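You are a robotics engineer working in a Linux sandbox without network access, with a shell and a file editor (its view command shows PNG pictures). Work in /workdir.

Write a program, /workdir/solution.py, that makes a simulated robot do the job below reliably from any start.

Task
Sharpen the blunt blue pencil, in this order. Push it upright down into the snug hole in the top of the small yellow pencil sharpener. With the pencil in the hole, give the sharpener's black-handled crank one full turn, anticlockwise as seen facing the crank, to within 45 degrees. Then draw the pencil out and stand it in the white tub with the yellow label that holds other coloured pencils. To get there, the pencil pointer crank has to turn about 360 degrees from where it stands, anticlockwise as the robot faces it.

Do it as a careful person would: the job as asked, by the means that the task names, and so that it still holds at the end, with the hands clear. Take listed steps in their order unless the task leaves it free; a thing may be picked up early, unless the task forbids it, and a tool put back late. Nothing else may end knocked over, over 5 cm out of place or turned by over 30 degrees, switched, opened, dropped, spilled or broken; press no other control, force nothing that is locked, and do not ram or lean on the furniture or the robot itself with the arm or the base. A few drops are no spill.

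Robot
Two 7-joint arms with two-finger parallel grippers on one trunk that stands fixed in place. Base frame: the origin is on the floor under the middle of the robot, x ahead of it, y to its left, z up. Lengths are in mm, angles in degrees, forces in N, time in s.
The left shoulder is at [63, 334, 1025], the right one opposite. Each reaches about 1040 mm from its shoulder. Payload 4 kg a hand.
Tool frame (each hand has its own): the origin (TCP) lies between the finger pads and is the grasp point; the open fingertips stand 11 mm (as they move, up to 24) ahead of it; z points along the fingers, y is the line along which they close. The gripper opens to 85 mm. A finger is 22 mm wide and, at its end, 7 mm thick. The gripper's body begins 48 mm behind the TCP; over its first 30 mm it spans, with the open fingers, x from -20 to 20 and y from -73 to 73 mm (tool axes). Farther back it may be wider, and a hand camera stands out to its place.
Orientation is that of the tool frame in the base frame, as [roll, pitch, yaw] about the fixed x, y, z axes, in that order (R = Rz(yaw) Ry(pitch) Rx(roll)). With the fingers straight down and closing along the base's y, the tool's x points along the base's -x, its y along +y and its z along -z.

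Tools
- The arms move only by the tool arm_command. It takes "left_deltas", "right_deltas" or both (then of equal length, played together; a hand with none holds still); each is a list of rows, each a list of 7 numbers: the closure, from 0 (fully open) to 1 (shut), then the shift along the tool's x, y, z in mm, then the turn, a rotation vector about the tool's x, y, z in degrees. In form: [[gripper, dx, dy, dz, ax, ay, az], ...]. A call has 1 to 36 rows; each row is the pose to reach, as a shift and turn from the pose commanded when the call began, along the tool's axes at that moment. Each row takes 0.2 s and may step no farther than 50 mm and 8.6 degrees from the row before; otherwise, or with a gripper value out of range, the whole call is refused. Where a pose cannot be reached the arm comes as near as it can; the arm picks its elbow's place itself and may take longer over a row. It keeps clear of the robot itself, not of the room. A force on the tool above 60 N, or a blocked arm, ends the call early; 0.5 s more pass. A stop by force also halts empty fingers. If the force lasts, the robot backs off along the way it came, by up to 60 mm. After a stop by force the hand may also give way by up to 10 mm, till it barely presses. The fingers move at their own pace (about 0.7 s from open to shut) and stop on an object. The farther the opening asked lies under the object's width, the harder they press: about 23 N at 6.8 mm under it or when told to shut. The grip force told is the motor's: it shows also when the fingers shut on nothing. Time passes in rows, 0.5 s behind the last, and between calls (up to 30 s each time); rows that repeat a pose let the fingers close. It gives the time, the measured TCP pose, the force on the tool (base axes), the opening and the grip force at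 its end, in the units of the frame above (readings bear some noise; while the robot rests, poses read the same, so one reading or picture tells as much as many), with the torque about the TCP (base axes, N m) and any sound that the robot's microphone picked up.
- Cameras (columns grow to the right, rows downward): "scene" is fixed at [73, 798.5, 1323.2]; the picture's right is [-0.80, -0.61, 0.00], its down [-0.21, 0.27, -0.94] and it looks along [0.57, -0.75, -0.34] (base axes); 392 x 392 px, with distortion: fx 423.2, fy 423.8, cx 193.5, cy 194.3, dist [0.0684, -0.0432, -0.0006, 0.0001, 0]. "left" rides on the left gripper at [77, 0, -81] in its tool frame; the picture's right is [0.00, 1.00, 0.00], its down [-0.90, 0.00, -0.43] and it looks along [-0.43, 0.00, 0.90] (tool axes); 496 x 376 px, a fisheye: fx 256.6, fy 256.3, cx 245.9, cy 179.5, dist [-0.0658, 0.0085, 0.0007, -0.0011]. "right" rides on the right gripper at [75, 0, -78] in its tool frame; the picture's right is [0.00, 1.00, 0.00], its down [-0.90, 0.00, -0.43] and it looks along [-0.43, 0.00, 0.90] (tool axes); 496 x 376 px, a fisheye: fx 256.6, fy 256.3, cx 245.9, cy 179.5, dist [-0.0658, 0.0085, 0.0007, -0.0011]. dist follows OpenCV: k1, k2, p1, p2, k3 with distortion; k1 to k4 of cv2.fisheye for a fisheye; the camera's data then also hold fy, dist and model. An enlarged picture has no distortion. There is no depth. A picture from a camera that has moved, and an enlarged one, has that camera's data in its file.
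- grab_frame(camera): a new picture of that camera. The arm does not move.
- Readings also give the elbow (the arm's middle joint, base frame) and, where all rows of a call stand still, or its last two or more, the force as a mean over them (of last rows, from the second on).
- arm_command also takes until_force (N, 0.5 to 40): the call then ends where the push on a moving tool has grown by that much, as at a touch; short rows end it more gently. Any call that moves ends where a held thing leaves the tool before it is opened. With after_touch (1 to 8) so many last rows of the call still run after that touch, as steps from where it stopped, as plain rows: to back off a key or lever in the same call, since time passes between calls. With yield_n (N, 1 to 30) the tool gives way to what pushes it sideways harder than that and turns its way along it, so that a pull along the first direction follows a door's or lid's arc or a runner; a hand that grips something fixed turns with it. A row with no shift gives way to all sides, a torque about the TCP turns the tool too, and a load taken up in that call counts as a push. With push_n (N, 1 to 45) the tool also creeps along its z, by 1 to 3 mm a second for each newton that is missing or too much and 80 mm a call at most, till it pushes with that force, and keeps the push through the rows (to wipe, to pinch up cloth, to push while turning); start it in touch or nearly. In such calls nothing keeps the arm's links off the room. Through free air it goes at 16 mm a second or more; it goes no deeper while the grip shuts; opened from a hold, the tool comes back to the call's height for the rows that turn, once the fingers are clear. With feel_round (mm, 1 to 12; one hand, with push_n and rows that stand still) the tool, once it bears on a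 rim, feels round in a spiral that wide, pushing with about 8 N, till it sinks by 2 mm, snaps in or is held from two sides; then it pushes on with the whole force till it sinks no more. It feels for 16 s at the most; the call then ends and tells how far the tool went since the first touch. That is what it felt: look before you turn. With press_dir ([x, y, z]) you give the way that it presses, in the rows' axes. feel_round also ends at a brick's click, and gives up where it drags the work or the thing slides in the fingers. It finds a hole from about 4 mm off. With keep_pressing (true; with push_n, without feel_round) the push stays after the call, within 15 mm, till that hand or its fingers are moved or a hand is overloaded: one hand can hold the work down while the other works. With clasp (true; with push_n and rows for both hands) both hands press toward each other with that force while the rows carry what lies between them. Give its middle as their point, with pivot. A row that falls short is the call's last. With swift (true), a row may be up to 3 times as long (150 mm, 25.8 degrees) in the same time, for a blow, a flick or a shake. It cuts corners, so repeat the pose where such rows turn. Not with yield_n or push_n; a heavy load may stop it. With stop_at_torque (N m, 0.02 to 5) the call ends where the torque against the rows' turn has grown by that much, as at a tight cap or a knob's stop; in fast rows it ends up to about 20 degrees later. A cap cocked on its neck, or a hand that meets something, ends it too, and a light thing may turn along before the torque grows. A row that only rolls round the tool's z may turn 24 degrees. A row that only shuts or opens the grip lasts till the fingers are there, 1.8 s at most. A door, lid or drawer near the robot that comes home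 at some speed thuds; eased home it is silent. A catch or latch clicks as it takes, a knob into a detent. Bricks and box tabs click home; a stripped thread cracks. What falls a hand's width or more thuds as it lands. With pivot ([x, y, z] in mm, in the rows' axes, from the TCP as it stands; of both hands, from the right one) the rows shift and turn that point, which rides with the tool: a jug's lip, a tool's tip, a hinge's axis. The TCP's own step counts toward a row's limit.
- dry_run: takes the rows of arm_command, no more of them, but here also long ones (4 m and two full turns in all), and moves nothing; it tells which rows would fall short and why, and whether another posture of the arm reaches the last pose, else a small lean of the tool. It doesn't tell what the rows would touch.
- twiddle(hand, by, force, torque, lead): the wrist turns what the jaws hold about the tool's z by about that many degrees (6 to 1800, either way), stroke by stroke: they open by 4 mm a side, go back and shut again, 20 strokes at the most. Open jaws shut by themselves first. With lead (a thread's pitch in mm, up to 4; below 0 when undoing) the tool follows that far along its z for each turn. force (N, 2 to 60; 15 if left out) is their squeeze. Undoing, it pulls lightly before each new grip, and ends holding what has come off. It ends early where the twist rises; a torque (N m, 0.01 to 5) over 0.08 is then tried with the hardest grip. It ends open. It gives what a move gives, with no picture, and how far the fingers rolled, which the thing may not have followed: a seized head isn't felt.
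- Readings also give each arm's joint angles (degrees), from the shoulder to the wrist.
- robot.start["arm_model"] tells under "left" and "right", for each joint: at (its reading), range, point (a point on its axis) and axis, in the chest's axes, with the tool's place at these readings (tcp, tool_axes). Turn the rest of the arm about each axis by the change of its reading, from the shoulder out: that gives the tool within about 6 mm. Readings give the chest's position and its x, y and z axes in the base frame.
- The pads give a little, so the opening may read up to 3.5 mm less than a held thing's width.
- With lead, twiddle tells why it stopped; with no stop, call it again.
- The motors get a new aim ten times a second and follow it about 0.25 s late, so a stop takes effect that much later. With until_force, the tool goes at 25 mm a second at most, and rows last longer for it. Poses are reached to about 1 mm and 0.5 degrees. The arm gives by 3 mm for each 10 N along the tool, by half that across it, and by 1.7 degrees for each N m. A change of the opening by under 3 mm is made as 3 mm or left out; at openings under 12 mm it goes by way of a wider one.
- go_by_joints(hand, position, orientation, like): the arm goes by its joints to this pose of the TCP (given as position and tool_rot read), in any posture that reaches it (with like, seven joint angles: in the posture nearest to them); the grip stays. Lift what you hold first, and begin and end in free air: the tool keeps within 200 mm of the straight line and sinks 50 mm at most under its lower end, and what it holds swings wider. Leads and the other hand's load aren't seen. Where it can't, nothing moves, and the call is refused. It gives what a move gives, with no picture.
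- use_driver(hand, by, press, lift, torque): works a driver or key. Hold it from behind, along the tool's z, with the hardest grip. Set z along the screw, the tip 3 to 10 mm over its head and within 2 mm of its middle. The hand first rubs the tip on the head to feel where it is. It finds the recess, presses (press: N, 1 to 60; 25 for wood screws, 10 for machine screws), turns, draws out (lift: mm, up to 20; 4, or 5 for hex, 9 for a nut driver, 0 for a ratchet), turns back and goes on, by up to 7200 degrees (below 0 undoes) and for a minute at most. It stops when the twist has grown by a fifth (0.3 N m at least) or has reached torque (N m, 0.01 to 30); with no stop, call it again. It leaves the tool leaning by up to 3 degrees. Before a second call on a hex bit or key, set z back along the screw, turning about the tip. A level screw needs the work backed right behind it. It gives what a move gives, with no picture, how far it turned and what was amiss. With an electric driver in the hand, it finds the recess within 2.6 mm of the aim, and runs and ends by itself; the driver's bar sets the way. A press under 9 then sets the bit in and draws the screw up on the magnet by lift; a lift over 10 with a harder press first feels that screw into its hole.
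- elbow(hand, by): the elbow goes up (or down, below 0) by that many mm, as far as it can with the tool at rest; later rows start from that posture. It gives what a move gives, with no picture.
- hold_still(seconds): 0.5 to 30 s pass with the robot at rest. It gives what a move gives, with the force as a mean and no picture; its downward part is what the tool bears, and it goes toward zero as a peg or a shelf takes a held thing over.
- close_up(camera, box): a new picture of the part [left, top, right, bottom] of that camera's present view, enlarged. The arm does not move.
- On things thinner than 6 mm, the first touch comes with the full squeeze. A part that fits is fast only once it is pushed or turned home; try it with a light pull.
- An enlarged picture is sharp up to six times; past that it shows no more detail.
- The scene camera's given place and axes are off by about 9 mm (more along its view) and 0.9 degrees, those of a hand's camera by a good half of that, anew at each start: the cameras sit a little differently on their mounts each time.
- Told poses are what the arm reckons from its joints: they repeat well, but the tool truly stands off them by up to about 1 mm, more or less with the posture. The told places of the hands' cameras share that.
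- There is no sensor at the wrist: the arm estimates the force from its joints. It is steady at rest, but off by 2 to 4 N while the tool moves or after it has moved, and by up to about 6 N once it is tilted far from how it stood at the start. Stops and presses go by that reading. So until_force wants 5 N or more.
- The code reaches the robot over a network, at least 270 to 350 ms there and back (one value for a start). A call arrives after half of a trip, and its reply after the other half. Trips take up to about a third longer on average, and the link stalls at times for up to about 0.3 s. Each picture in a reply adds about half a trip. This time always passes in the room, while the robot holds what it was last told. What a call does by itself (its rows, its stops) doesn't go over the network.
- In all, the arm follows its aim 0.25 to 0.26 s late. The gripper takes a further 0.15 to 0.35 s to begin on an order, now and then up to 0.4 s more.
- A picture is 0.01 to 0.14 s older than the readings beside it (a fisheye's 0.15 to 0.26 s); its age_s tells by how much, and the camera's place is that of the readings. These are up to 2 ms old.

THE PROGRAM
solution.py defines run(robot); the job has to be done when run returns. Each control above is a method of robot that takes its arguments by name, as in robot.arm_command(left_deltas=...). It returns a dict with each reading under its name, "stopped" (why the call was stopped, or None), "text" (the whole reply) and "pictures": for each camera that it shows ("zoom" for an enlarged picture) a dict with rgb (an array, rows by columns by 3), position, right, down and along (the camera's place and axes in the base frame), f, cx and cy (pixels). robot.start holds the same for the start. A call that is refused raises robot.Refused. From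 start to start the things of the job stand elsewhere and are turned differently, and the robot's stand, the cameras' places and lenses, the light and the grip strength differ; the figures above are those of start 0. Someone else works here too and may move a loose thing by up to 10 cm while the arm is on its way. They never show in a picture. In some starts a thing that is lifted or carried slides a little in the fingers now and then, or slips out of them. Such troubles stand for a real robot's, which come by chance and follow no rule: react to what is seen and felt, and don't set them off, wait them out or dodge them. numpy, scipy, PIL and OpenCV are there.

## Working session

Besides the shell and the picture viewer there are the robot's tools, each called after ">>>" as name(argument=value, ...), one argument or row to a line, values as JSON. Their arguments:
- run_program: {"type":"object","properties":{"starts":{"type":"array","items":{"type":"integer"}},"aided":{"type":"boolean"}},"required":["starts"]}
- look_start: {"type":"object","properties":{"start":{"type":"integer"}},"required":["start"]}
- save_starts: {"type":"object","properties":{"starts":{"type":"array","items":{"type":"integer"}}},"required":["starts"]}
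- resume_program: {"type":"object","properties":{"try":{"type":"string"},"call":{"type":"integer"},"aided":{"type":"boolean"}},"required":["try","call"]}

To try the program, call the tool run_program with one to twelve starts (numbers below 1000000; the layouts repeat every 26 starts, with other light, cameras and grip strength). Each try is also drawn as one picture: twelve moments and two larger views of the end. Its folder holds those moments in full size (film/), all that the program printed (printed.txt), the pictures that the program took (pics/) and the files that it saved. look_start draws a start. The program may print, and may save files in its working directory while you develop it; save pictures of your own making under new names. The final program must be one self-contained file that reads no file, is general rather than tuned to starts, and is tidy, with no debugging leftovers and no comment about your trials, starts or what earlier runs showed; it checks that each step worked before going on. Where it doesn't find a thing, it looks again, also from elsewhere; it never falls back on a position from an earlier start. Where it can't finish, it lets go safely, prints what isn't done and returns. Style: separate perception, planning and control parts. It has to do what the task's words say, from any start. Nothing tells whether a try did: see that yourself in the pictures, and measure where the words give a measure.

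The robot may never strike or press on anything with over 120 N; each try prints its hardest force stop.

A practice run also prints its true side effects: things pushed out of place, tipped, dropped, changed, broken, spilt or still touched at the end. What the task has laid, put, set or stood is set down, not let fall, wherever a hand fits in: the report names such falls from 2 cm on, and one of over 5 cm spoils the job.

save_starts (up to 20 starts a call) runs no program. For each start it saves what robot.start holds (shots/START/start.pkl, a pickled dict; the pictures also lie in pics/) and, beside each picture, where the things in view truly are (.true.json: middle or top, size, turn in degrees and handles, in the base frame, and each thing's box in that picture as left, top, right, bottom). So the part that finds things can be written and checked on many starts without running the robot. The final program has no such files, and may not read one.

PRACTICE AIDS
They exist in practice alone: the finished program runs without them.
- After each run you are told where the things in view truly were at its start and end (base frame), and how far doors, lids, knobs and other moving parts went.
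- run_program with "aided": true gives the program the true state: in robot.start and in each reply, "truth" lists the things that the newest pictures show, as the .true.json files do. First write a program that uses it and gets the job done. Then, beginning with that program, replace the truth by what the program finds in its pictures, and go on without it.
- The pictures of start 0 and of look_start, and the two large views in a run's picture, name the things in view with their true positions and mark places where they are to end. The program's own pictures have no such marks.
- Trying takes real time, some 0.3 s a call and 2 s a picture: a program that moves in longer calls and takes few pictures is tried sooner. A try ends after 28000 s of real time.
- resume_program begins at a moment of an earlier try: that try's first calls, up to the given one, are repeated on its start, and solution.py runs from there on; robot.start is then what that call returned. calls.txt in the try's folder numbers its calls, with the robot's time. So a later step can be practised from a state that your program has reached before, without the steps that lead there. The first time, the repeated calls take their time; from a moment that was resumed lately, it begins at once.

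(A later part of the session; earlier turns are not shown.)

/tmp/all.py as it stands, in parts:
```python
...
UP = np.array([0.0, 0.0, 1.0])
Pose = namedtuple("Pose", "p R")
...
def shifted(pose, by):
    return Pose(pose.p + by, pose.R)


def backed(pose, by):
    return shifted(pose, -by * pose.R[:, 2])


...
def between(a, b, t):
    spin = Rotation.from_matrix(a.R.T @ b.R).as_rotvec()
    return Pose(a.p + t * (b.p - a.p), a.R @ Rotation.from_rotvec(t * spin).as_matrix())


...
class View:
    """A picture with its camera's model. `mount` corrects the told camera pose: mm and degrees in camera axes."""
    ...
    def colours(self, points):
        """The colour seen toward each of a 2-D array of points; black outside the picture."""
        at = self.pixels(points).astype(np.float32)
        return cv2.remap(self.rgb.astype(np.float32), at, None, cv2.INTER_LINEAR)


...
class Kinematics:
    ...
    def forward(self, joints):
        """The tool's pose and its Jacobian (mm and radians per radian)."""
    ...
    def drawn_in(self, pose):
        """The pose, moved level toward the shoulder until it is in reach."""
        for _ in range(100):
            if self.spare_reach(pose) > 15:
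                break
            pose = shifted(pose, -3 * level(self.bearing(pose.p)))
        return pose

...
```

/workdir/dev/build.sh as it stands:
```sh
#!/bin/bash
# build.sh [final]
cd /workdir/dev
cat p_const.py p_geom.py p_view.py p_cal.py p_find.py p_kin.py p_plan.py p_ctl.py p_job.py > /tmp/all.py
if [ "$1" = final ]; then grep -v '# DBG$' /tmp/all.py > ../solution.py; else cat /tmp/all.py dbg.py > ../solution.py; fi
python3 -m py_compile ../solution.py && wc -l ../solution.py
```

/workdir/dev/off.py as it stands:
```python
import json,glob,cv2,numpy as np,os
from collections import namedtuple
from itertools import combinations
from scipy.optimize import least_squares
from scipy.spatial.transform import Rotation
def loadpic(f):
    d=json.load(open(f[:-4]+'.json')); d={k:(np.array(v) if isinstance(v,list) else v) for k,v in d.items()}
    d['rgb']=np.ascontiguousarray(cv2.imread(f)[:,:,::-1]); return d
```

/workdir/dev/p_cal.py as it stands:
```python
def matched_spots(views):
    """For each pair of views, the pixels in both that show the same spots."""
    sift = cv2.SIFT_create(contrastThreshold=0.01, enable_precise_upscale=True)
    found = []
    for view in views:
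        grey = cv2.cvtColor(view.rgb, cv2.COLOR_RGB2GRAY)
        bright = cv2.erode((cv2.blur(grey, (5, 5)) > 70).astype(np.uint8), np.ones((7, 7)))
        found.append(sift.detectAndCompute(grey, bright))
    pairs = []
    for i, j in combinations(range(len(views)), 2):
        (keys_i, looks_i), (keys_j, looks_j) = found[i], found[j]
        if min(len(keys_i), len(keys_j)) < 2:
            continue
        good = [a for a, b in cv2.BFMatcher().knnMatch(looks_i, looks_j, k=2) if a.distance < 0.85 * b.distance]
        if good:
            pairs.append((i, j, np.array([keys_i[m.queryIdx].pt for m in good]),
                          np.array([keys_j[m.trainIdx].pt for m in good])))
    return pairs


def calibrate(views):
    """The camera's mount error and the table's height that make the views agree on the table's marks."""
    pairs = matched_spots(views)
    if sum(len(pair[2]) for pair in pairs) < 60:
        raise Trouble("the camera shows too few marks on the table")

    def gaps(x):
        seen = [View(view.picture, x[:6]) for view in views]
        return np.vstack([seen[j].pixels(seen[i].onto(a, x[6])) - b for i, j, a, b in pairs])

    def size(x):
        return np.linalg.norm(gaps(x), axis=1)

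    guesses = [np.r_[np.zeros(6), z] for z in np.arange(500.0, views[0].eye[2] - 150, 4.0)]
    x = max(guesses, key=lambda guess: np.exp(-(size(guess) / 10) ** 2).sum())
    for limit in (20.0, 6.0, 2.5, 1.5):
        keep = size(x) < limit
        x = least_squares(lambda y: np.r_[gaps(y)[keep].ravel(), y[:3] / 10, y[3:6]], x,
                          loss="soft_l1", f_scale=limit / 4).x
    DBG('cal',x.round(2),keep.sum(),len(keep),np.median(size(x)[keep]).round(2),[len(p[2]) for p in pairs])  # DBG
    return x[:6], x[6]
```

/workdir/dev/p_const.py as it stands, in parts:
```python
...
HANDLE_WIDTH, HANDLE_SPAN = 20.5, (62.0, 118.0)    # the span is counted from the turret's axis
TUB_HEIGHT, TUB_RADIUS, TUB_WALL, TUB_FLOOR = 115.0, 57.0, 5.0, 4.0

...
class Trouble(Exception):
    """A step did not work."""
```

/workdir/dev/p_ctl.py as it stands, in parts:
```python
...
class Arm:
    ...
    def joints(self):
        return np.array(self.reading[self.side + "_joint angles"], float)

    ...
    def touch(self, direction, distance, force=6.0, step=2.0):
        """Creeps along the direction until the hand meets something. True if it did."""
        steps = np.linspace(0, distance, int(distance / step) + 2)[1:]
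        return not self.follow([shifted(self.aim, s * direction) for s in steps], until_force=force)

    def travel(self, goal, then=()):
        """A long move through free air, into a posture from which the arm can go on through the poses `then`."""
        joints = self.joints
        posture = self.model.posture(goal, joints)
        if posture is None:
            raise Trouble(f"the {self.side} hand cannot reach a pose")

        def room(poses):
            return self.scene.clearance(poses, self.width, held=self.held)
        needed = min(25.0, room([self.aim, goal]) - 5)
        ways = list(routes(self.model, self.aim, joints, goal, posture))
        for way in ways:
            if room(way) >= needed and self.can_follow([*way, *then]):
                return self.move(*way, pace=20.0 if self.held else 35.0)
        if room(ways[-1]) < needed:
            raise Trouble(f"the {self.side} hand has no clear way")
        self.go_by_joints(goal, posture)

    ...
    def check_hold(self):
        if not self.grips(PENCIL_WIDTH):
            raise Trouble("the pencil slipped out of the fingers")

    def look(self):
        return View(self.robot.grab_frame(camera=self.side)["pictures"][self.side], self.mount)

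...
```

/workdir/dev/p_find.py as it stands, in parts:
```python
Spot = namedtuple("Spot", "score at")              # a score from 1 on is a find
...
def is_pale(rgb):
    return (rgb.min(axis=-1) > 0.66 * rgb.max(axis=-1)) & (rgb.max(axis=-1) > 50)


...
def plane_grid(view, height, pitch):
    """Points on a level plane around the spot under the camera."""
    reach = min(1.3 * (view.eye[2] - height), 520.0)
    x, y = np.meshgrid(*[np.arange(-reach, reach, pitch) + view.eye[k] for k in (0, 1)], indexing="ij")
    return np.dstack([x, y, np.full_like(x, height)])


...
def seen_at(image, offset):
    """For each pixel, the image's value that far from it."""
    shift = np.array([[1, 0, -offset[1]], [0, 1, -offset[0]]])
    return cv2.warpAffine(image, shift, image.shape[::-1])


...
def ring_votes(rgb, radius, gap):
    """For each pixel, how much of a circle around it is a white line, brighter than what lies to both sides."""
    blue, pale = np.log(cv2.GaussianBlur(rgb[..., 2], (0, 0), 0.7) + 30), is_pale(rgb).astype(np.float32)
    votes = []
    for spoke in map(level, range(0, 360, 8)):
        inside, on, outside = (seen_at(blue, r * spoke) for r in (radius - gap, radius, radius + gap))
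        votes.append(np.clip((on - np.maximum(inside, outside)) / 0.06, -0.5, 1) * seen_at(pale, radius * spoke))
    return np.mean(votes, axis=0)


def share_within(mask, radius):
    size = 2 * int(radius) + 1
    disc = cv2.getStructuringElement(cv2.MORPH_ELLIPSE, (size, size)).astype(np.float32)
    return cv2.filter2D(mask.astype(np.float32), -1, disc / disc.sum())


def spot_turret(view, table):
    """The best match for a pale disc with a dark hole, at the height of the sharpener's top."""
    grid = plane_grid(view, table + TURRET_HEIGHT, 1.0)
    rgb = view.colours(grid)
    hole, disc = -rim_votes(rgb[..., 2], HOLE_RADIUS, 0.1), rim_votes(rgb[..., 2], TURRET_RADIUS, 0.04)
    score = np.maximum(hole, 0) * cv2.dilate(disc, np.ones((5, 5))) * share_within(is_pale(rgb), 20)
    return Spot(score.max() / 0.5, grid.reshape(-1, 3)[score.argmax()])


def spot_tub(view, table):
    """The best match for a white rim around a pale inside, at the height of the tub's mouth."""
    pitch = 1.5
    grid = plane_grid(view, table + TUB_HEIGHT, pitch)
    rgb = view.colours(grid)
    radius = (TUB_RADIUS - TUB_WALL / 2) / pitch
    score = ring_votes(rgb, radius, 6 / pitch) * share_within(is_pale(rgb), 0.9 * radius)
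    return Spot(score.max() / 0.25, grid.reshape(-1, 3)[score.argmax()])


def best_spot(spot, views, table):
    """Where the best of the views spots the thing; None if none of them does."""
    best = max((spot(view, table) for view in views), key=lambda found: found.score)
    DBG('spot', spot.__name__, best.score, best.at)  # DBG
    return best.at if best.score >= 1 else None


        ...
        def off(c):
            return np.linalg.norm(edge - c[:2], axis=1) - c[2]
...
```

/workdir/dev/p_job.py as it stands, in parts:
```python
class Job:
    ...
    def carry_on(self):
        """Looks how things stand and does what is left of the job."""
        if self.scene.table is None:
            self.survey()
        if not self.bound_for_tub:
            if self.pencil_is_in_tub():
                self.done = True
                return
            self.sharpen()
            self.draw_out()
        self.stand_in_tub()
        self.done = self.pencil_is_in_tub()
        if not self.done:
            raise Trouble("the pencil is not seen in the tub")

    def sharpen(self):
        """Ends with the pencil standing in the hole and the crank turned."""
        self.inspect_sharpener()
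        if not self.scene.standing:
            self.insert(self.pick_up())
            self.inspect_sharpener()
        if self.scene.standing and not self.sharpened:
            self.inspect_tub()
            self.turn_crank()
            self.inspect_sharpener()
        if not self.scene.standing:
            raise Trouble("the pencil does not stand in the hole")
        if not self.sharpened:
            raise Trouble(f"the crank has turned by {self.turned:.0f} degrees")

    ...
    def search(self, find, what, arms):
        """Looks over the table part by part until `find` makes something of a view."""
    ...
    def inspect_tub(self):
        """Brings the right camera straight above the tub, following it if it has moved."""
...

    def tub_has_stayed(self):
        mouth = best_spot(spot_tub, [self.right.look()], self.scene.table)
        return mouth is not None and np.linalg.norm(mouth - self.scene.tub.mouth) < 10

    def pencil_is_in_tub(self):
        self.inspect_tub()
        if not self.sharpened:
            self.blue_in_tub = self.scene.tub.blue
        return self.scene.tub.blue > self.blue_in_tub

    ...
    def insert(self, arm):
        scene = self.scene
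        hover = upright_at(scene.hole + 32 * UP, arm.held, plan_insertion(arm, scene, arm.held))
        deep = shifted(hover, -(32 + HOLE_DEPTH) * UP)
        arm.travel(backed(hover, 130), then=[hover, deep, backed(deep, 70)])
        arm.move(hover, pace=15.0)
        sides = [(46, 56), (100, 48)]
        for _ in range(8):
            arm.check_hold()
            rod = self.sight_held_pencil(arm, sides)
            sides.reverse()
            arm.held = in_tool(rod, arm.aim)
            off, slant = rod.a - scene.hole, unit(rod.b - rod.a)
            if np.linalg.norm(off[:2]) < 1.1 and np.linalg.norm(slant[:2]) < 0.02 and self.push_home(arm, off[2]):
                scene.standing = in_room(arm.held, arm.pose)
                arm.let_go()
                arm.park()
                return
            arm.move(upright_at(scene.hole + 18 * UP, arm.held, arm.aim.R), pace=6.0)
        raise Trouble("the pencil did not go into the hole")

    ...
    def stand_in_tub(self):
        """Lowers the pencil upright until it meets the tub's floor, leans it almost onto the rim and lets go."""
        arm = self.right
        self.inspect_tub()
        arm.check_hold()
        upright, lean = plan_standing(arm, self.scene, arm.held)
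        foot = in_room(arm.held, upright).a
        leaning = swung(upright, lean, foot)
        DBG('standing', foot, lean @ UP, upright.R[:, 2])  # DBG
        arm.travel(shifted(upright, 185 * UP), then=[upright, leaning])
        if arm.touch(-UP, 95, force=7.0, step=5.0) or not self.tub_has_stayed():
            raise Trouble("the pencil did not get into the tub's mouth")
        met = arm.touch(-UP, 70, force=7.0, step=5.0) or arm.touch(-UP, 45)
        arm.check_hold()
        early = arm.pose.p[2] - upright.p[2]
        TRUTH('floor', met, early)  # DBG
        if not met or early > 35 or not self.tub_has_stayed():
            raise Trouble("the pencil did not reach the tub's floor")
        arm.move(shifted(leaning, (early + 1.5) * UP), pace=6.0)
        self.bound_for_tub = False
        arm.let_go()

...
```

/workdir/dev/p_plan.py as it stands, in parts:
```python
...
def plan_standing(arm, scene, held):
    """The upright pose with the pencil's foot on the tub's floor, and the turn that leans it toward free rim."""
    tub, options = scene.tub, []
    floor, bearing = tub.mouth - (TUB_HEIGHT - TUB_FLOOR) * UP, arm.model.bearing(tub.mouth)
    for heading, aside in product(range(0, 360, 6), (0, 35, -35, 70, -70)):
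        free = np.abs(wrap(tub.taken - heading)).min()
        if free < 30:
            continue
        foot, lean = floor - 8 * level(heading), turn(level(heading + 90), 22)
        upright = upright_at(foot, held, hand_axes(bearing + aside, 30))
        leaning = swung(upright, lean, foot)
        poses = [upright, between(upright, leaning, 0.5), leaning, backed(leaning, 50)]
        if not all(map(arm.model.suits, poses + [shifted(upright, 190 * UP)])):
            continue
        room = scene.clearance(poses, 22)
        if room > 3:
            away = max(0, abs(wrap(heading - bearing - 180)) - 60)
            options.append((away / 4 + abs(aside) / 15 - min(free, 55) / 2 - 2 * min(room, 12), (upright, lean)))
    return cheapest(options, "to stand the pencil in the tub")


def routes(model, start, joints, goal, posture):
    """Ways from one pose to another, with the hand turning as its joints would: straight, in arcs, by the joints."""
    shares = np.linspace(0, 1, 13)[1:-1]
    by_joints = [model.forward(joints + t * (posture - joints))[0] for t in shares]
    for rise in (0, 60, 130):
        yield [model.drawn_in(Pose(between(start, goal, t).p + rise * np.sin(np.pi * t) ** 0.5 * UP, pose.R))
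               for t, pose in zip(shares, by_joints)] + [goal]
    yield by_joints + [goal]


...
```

View /tmp/m.jpg

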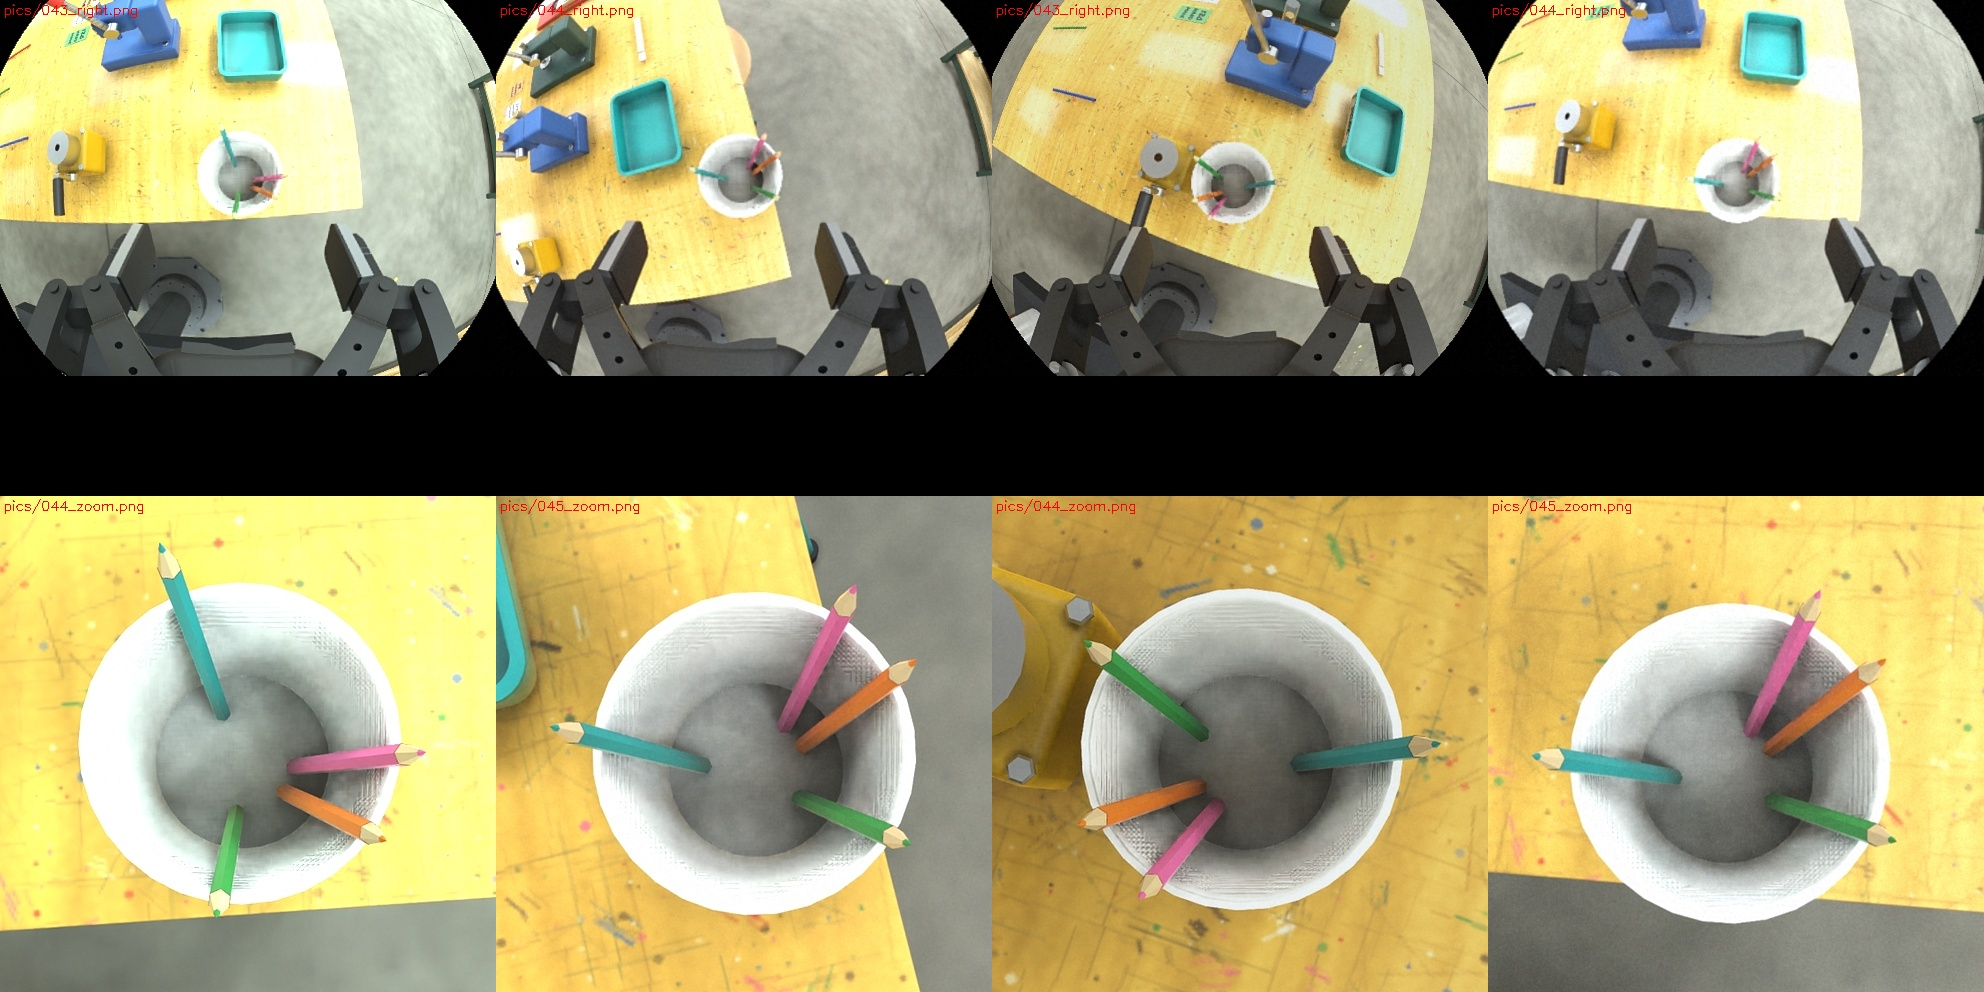

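```bash
cd /workdir && python3 - <<'EOF'
import re
s=open('dev/p_cal.py').read()
s=s.replace('''        grey = cv2.cvtColor(view.rgb, cv2.COLOR_RGB2GRAY)
        bright = cv2.erode((cv2.blur(grey, (5, 5)) > 70).astype(np.uint8), np.ones((7, 7)))
        found.append(sift.detectAndCompute(grey, bright))
''','''        grey = cv2.cvtColor(view.rgb, cv2.COLOR_RGB2GRAY)
        bright = cv2.erode((cv2.blur(grey, (5, 5)) > 70).astype(np.uint8), np.ones((7, 7)))
        found.append(sift.detectAndCompute(view.rgb[..., 2].copy(), bright))
''').replace('''"""For each pair of views, the pixels in both that show the same spots."""''','''"""For each pair of views, the pixels in both that show the same spots. On wood, blue is the last to glare."""''')
s=s.replace('''    if sum(len(pair[2]) for pair in pairs) < 60:
        raise Trouble("the camera shows too few marks on the table")
''','''    if not pairs:
        raise Trouble("the camera shows no marks on the table")
''').replace('''        keep = size(x) < limit
''','''        keep = size(x) < limit
        if keep.sum() < 30:
            raise Trouble("the camera shows too few marks on the table")
''')
open('dev/p_cal.py','w').write(s)
EOF
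cat > dev/ds.py <<'EOF'
exec(open('dev/off.py').read())
for f in ('p_const','p_geom','p_view','p_cal','p_find'): exec(open(f'dev/{f}.py').read())
import sys,time,pickle,re
np.set_printoptions(suppress=True,precision=2,linewidth=200)
DBG=lambda *a:None
C=pickle.load(open('/tmp/cal2.pkl','rb')) if os.path.exists('/tmp/cal2.pkl') else {}
def mounts(r):
    for side in('left','right'):
        if (r,side) not in C:
            fs=sorted(glob.glob(f'{r}/pics/*_{side}.png'))[1:5]
            C[r,side]=calibrate([View(loadpic(f)) for f in fs]); pickle.dump(C,open('/tmp/cal2.pkl','wb'))
    return {s:C[r,s][0] for s in('left','right')}
def tub_truth(r):
    if os.path.exists(r+'/truth.json'): return np.array(json.load(open(r+'/truth.json'))['tub'][:2],float)
    m=re.search(r"TUB .*'centre': \[([-\d.]+), ([-\d.]+)",open(r+'/printed.txt').read())
    return np.array([float(m[1]),float(m[2])])
EOF
cat > dev/t8.py <<'EOF'
exec(open('dev/ds.py').read())
def v1(rgb,pitch):
    radius=(TUB_RADIUS-TUB_WALL/2)/pitch
    return ring_votes(rgb,radius,6/pitch)*share_within(is_pale(rgb),0.9*radius)/0.25
def v2(rgb,pitch,R=55.0):
    radius,gap=R/pitch,6/pitch
    blue, pale = np.log(cv2.GaussianBlur(rgb[..., 2], (0, 0), 0.7) + 30), is_pale(rgb).astype(np.float32)
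    core=share_within2(blue,0.6*radius)
    votes=[]
    for spoke in map(level, range(0, 360, 8)):
        inside,on,outside=(seen_at(blue,r*spoke) for r in (radius-gap,radius,radius+gap))
        v=np.minimum(np.minimum(on-outside,on-core),on-inside+0.06)/0.08
        votes.append(np.clip(v,-0.5,1)*seen_at(pale,radius*spoke))
    return np.mean(votes,axis=0)*share_within(is_pale(rgb),0.9*radius)/0.25
share_within2=share_within
for r in sorted(glob.glob('runs/012_*'))+sorted(glob.glob('runs/008_*')):
    try: M=mounts(r); T=tub_truth(r)
    except Exception as e: print(r,e); continue
    fs=sorted(glob.glob(f'{r}/pics/*_right.png'))[1:14]+sorted(glob.glob(f'{r}/pics/*_left.png'))[1:5]
    res={v1:[],v2:[]}
    for f in fs:
        view=View(loadpic(f),M[f.split('_')[-1][:-4]]); g=plane_grid(view,780+TUB_HEIGHT,1.5); rgb=view.colours(g)
        d=np.linalg.norm(g[...,:2]-T,axis=-1)
        for v in res:
            s=v(rgb,1.5); res[v].append((s[d<8].max() if (d<8).any() else 0,s[d>20].max()))
    print(r,T)
    for v in res: a=np.array(res[v]); print('  ',v.__name__,a[:,0].round(1),'false',a[:,1].max().round(2))
EOF
time python3 dev/t8.py
```

```text
runs/012_start12 [ 553. -364.]
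   v1 [1.7 1.6 0.9 0.7 1.5 1.2 1.3 1.2 1.3 0.3 0.5 1.5 0.4 0.  0.  0.  0. ] false 0.51
   v2 [2.  1.7 1.5 1.  3.  2.9 2.9 2.9 2.7 0.3 0.8 1.8 1.  0.  0.  0.  0. ] false 0.93
runs/012_start18 [ 733. -500.]
   v1 [1.  1.1 0.3 1.7 2.6 1.4 0.9 1.6 0.8 1.5 1.8 1.8 1.4 0.  0.  0.  0. ] false 0.91
   v2 [0.9 1.1 0.4 2.4 3.1 2.8 2.3 2.  2.4 2.  2.5 1.9 1.5 0.  0.  0.  0. ] false 0.95
runs/012_start24 [ 672. -112.]
   v1 [1.9 2.6 2.  2.9 2.9 2.9 2.8 2.6 2.2 1.6 2.9 0.  0.  0.  1.9] false 0.59
   v2 [1.9 2.6 2.6 3.1 3.3 3.3 3.3 2.9 1.9 1.4 3.1 0.  0.  0.  2. ] false 0.69
runs/012_start9 [ 535. -297.]
   v1 [1.6 1.9 1.2 0.9 1.3 0.8 1.  1.9 1.4 1.2 1.  1.6 0.  0.  0.  0. ] false 0.8
   v2 [2.5 2.6 1.  1.5 2.7 2.5 2.8 2.9 2.3 1.8 1.4 2.5 0.  0.  0.  0. ] false 0.96
runs/008_start12 'NoneType' object is not subscriptable
runs/008_start16 [ 673. -148.]
   v1 [2.4 3.5 2.4 3.2 0.  0.  0.  0. ] false 0.39
   v2 [ 2.3  3.4  3.   3.2  0.  -0.   0.   0. ] false 0.73
runs/008_start2 [ 615. -466.]
   v1 [1.5 1.8 0.7 2.2 0.  0.  0.  0. ] false 0.52
   v2 [1.9 2.1 1.  2.6 0.  0.  0.  0. ] false 0.72
runs/008_start21 [ 554. -193.]
   v1 [ 2.4  3.   1.5  2.5  0.  -0.   0.   0. ] false 0.4
   v2 [3.1 3.2 2.3 3.2 0.  0.  0.  0. ] false 0.83
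runs/008_start23 [ 726. -140.]
   v1 [1.8 2.8 0.9 1.8 0.  0.  0.  0. ] false 0.56
   v2 [1.7 3.  2.1 2.8 0.  0.  0.  0. ] false 0.85
runs/008_start25 [ 723. -143.]
   v1 [ 1.8  2.7  2.5  3.1  0.  -0.   0.   1.5] false 0.37
   v2 [ 1.4  2.8  2.7  3.1  0.  -0.   0.   1.5] false 0.87
runs/008_start3 [ 646. -446.]
   v1 [1.6 2.  0.6 2.5 0.  0.  0.  0. ] false 0.43
   v2 [1.8 2.6 0.9 3.  0.  0.  0.  0. ] false 0.86
runs/008_start7 [ 609. -124.]
   v1 [2.1 2.3 2.1 2.4 0.  0.  0.  1.9] false 0.4
   v2 [2.6 2.3 2.7 2.7 0.  0.  0.  1.9] false 0.84
real	1m7.163s
user	1m31.827s
sys	0m9.072s
```

```bash
cd /workdir && python3 - <<'EOF'
def sub(f,a,b):
    s=open(f).read(); assert s.count(a)==1,(f,a,s.count(a)); open(f,'w').write(s.replace(a,b))
sub('dev/p_find.py','''    """For each pixel, how much of a circle around it is a white line, brighter than what lies to both sides."""
    blue, pale = np.log(cv2.GaussianBlur(rgb[..., 2], (0, 0), 0.7) + 30), is_pale(rgb).astype(np.float32)
    votes = []
    for spoke in map(level, range(0, 360, 8)):
        inside, on, outside = (seen_at(blue, r * spoke) for r in (radius - gap, radius, radius + gap))
        votes.append(np.clip((on - np.maximum(inside, outside)) / 0.06, -0.5, 1) * seen_at(pale, radius * spoke))
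    return np.mean(votes, axis=0)


def share_within(mask, radius):
    size = 2 * int(radius) + 1
    disc = cv2.getStructuringElement(cv2.MORPH_ELLIPSE, (size, size)).astype(np.float32)
    return cv2.filter2D(mask.astype(np.float32), -1, disc / disc.sum())
''','''    """For each pixel, how much of a circle around it is white, and brighter than its outside and its middle."""
    blue, pale = np.log(cv2.GaussianBlur(rgb[..., 2], (0, 0), 0.7) + 30), is_pale(rgb).astype(np.float32)
    middle, votes = mean_within(blue, 0.6 * radius), []
    for spoke in map(level, range(0, 360, 8)):
        inside, on, outside = (seen_at(blue, r * spoke) for r in (radius - gap, radius, radius + gap))
        contrast = on - np.max([inside - 0.06, middle, outside], axis=0)
        votes.append(np.clip(contrast / 0.08, -0.5, 1) * seen_at(pale, radius * spoke))
    return np.mean(votes, axis=0)


def mean_within(image, radius):
    size = 2 * int(radius) + 1
    disc = cv2.getStructuringElement(cv2.MORPH_ELLIPSE, (size, size)).astype(np.float32)
    return cv2.filter2D(image.astype(np.float32), -1, disc / disc.sum())
''')
sub('dev/p_find.py','share_within(is_pale(rgb), 20)','mean_within(is_pale(rgb), 20)')
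sub('dev/p_find.py','''    radius = (TUB_RADIUS - TUB_WALL / 2) / pitch
    score = ring_votes(rgb, radius, 6 / pitch) * share_within(is_pale(rgb), 0.9 * radius)
    return Spot(score.max() / 0.25,''','''    radius = (TUB_RADIUS - 2) / pitch
    score = ring_votes(rgb, radius, 6 / pitch) * mean_within(is_pale(rgb), 0.9 * radius)
    return Spot(score.max() / 0.33,''')
sub('dev/p_const.py','TUB_HEIGHT, TUB_RADIUS, TUB_WALL, TUB_FLOOR = 115.0, 57.0, 5.0, 4.0','TUB_HEIGHT, TUB_RADIUS, TUB_FLOOR = 115.0, 57.0, 4.0')
sub('dev/p_plan.py','''def routes(model, start, joints, goal, posture):
    """Ways from one pose to another, with the hand turning as its joints would: straight, in arcs, by the joints."""
    shares = np.linspace(0, 1, 13)[1:-1]
    by_joints = [model.forward(joints + t * (posture - joints))[0] for t in shares]
    for rise in (0, 60, 130):
        yield [model.drawn_in(Pose(between(start, goal, t).p + rise * np.sin(np.pi * t) ** 0.5 * UP, pose.R))
               for t, pose in zip(shares, by_joints)] + [goal]
''','''def routes(model, start, joints, goal, posture, bow):
    """Ways from one pose to another, bowed away from the robot: a flat one, higher ones, and that of the joints."""
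    shares = np.linspace(0, 1, 13)[1:-1]
    by_joints = [model.forward(joints + t * (posture - joints))[0] for t in shares]
    for bulge in np.array([(bow, 0, rise) for rise in (0, 60, 130)]):
        yield [model.drawn_in(Pose(between(start, goal, t).p + np.sin(np.pi * t) ** 0.5 * bulge, pose.R))
               for t, pose in zip(shares, by_joints)] + [goal]
''')
sub('dev/p_plan.py','''def routes(''','''def carrying_bow(scene, start, goal):
    """How far to bow a way so that what is carried stays well over the table, as far in as the sharpener."""
    return np.clip(scene.hole[0] + 30 - (start.p[0] + goal.p[0]) / 2, 0, np.linalg.norm(goal.p - start.p) / 4)


def routes(''')
sub('dev/p_ctl.py','''        ways = list(routes(self.model, self.aim, joints, goal, posture))
''','''        bow = carrying_bow(self.scene, self.aim, goal) if self.held else 0.0
        ways = list(routes(self.model, self.aim, joints, goal, posture, bow))
''')
sub('dev/p_job.py','''        if not self.bound_for_tub:
            if self.pencil_is_in_tub():
                self.done = True
                return
            self.sharpen()
''','''        if self.bound_for_tub:
            self.inspect_tub()
        elif self.pencil_is_in_tub():
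            self.done = True
            return
        else:
            self.sharpen()
''')
sub('dev/p_job.py','''        mouth = best_spot(spot_tub, [self.right.look()], self.scene.table)
        return mouth is not None and np.linalg.norm(mouth - self.scene.tub.mouth) < 10
''','''        found = spot_tub(self.right.look(), self.scene.table)
        DBG('stayed', found)  # DBG
        if np.linalg.norm(found.at - self.scene.tub.mouth) > 10:
            raise Trouble("the tub is not where it was")
''')
sub('dev/p_job.py','def tub_has_stayed(self):','def check_tub(self):')
sub('dev/p_job.py','''        self.inspect_tub()
        arm.check_hold()
        upright, lean''','''        upright, lean''')
sub('dev/p_job.py','''        if arm.touch(-UP, 95, force=7.0, step=5.0) or not self.tub_has_stayed():
            raise Trouble("the pencil did not get into the tub's mouth")
        met =''','''        self.check_tub()
        if arm.touch(-UP, 95, force=7.0, step=5.0):
            raise Trouble("the pencil did not get into the tub's mouth")
        self.check_tub()
        met =''')
sub('dev/p_job.py','''        if not met or early > 35 or not self.tub_has_stayed():
            raise Trouble("the pencil did not reach the tub's floor")
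''','''        if not met or early > 35:
            raise Trouble("the pencil did not reach the tub's floor")
        self.check_tub()
''')
sub('dev/p_job.py','arm.travel(backed(hover, 130), then=','arm.travel(shifted(hover, [20, arm.outward * 110, 15]), then=')
EOF
dev/build.sh
```

```text
1256 ../solution.py
```

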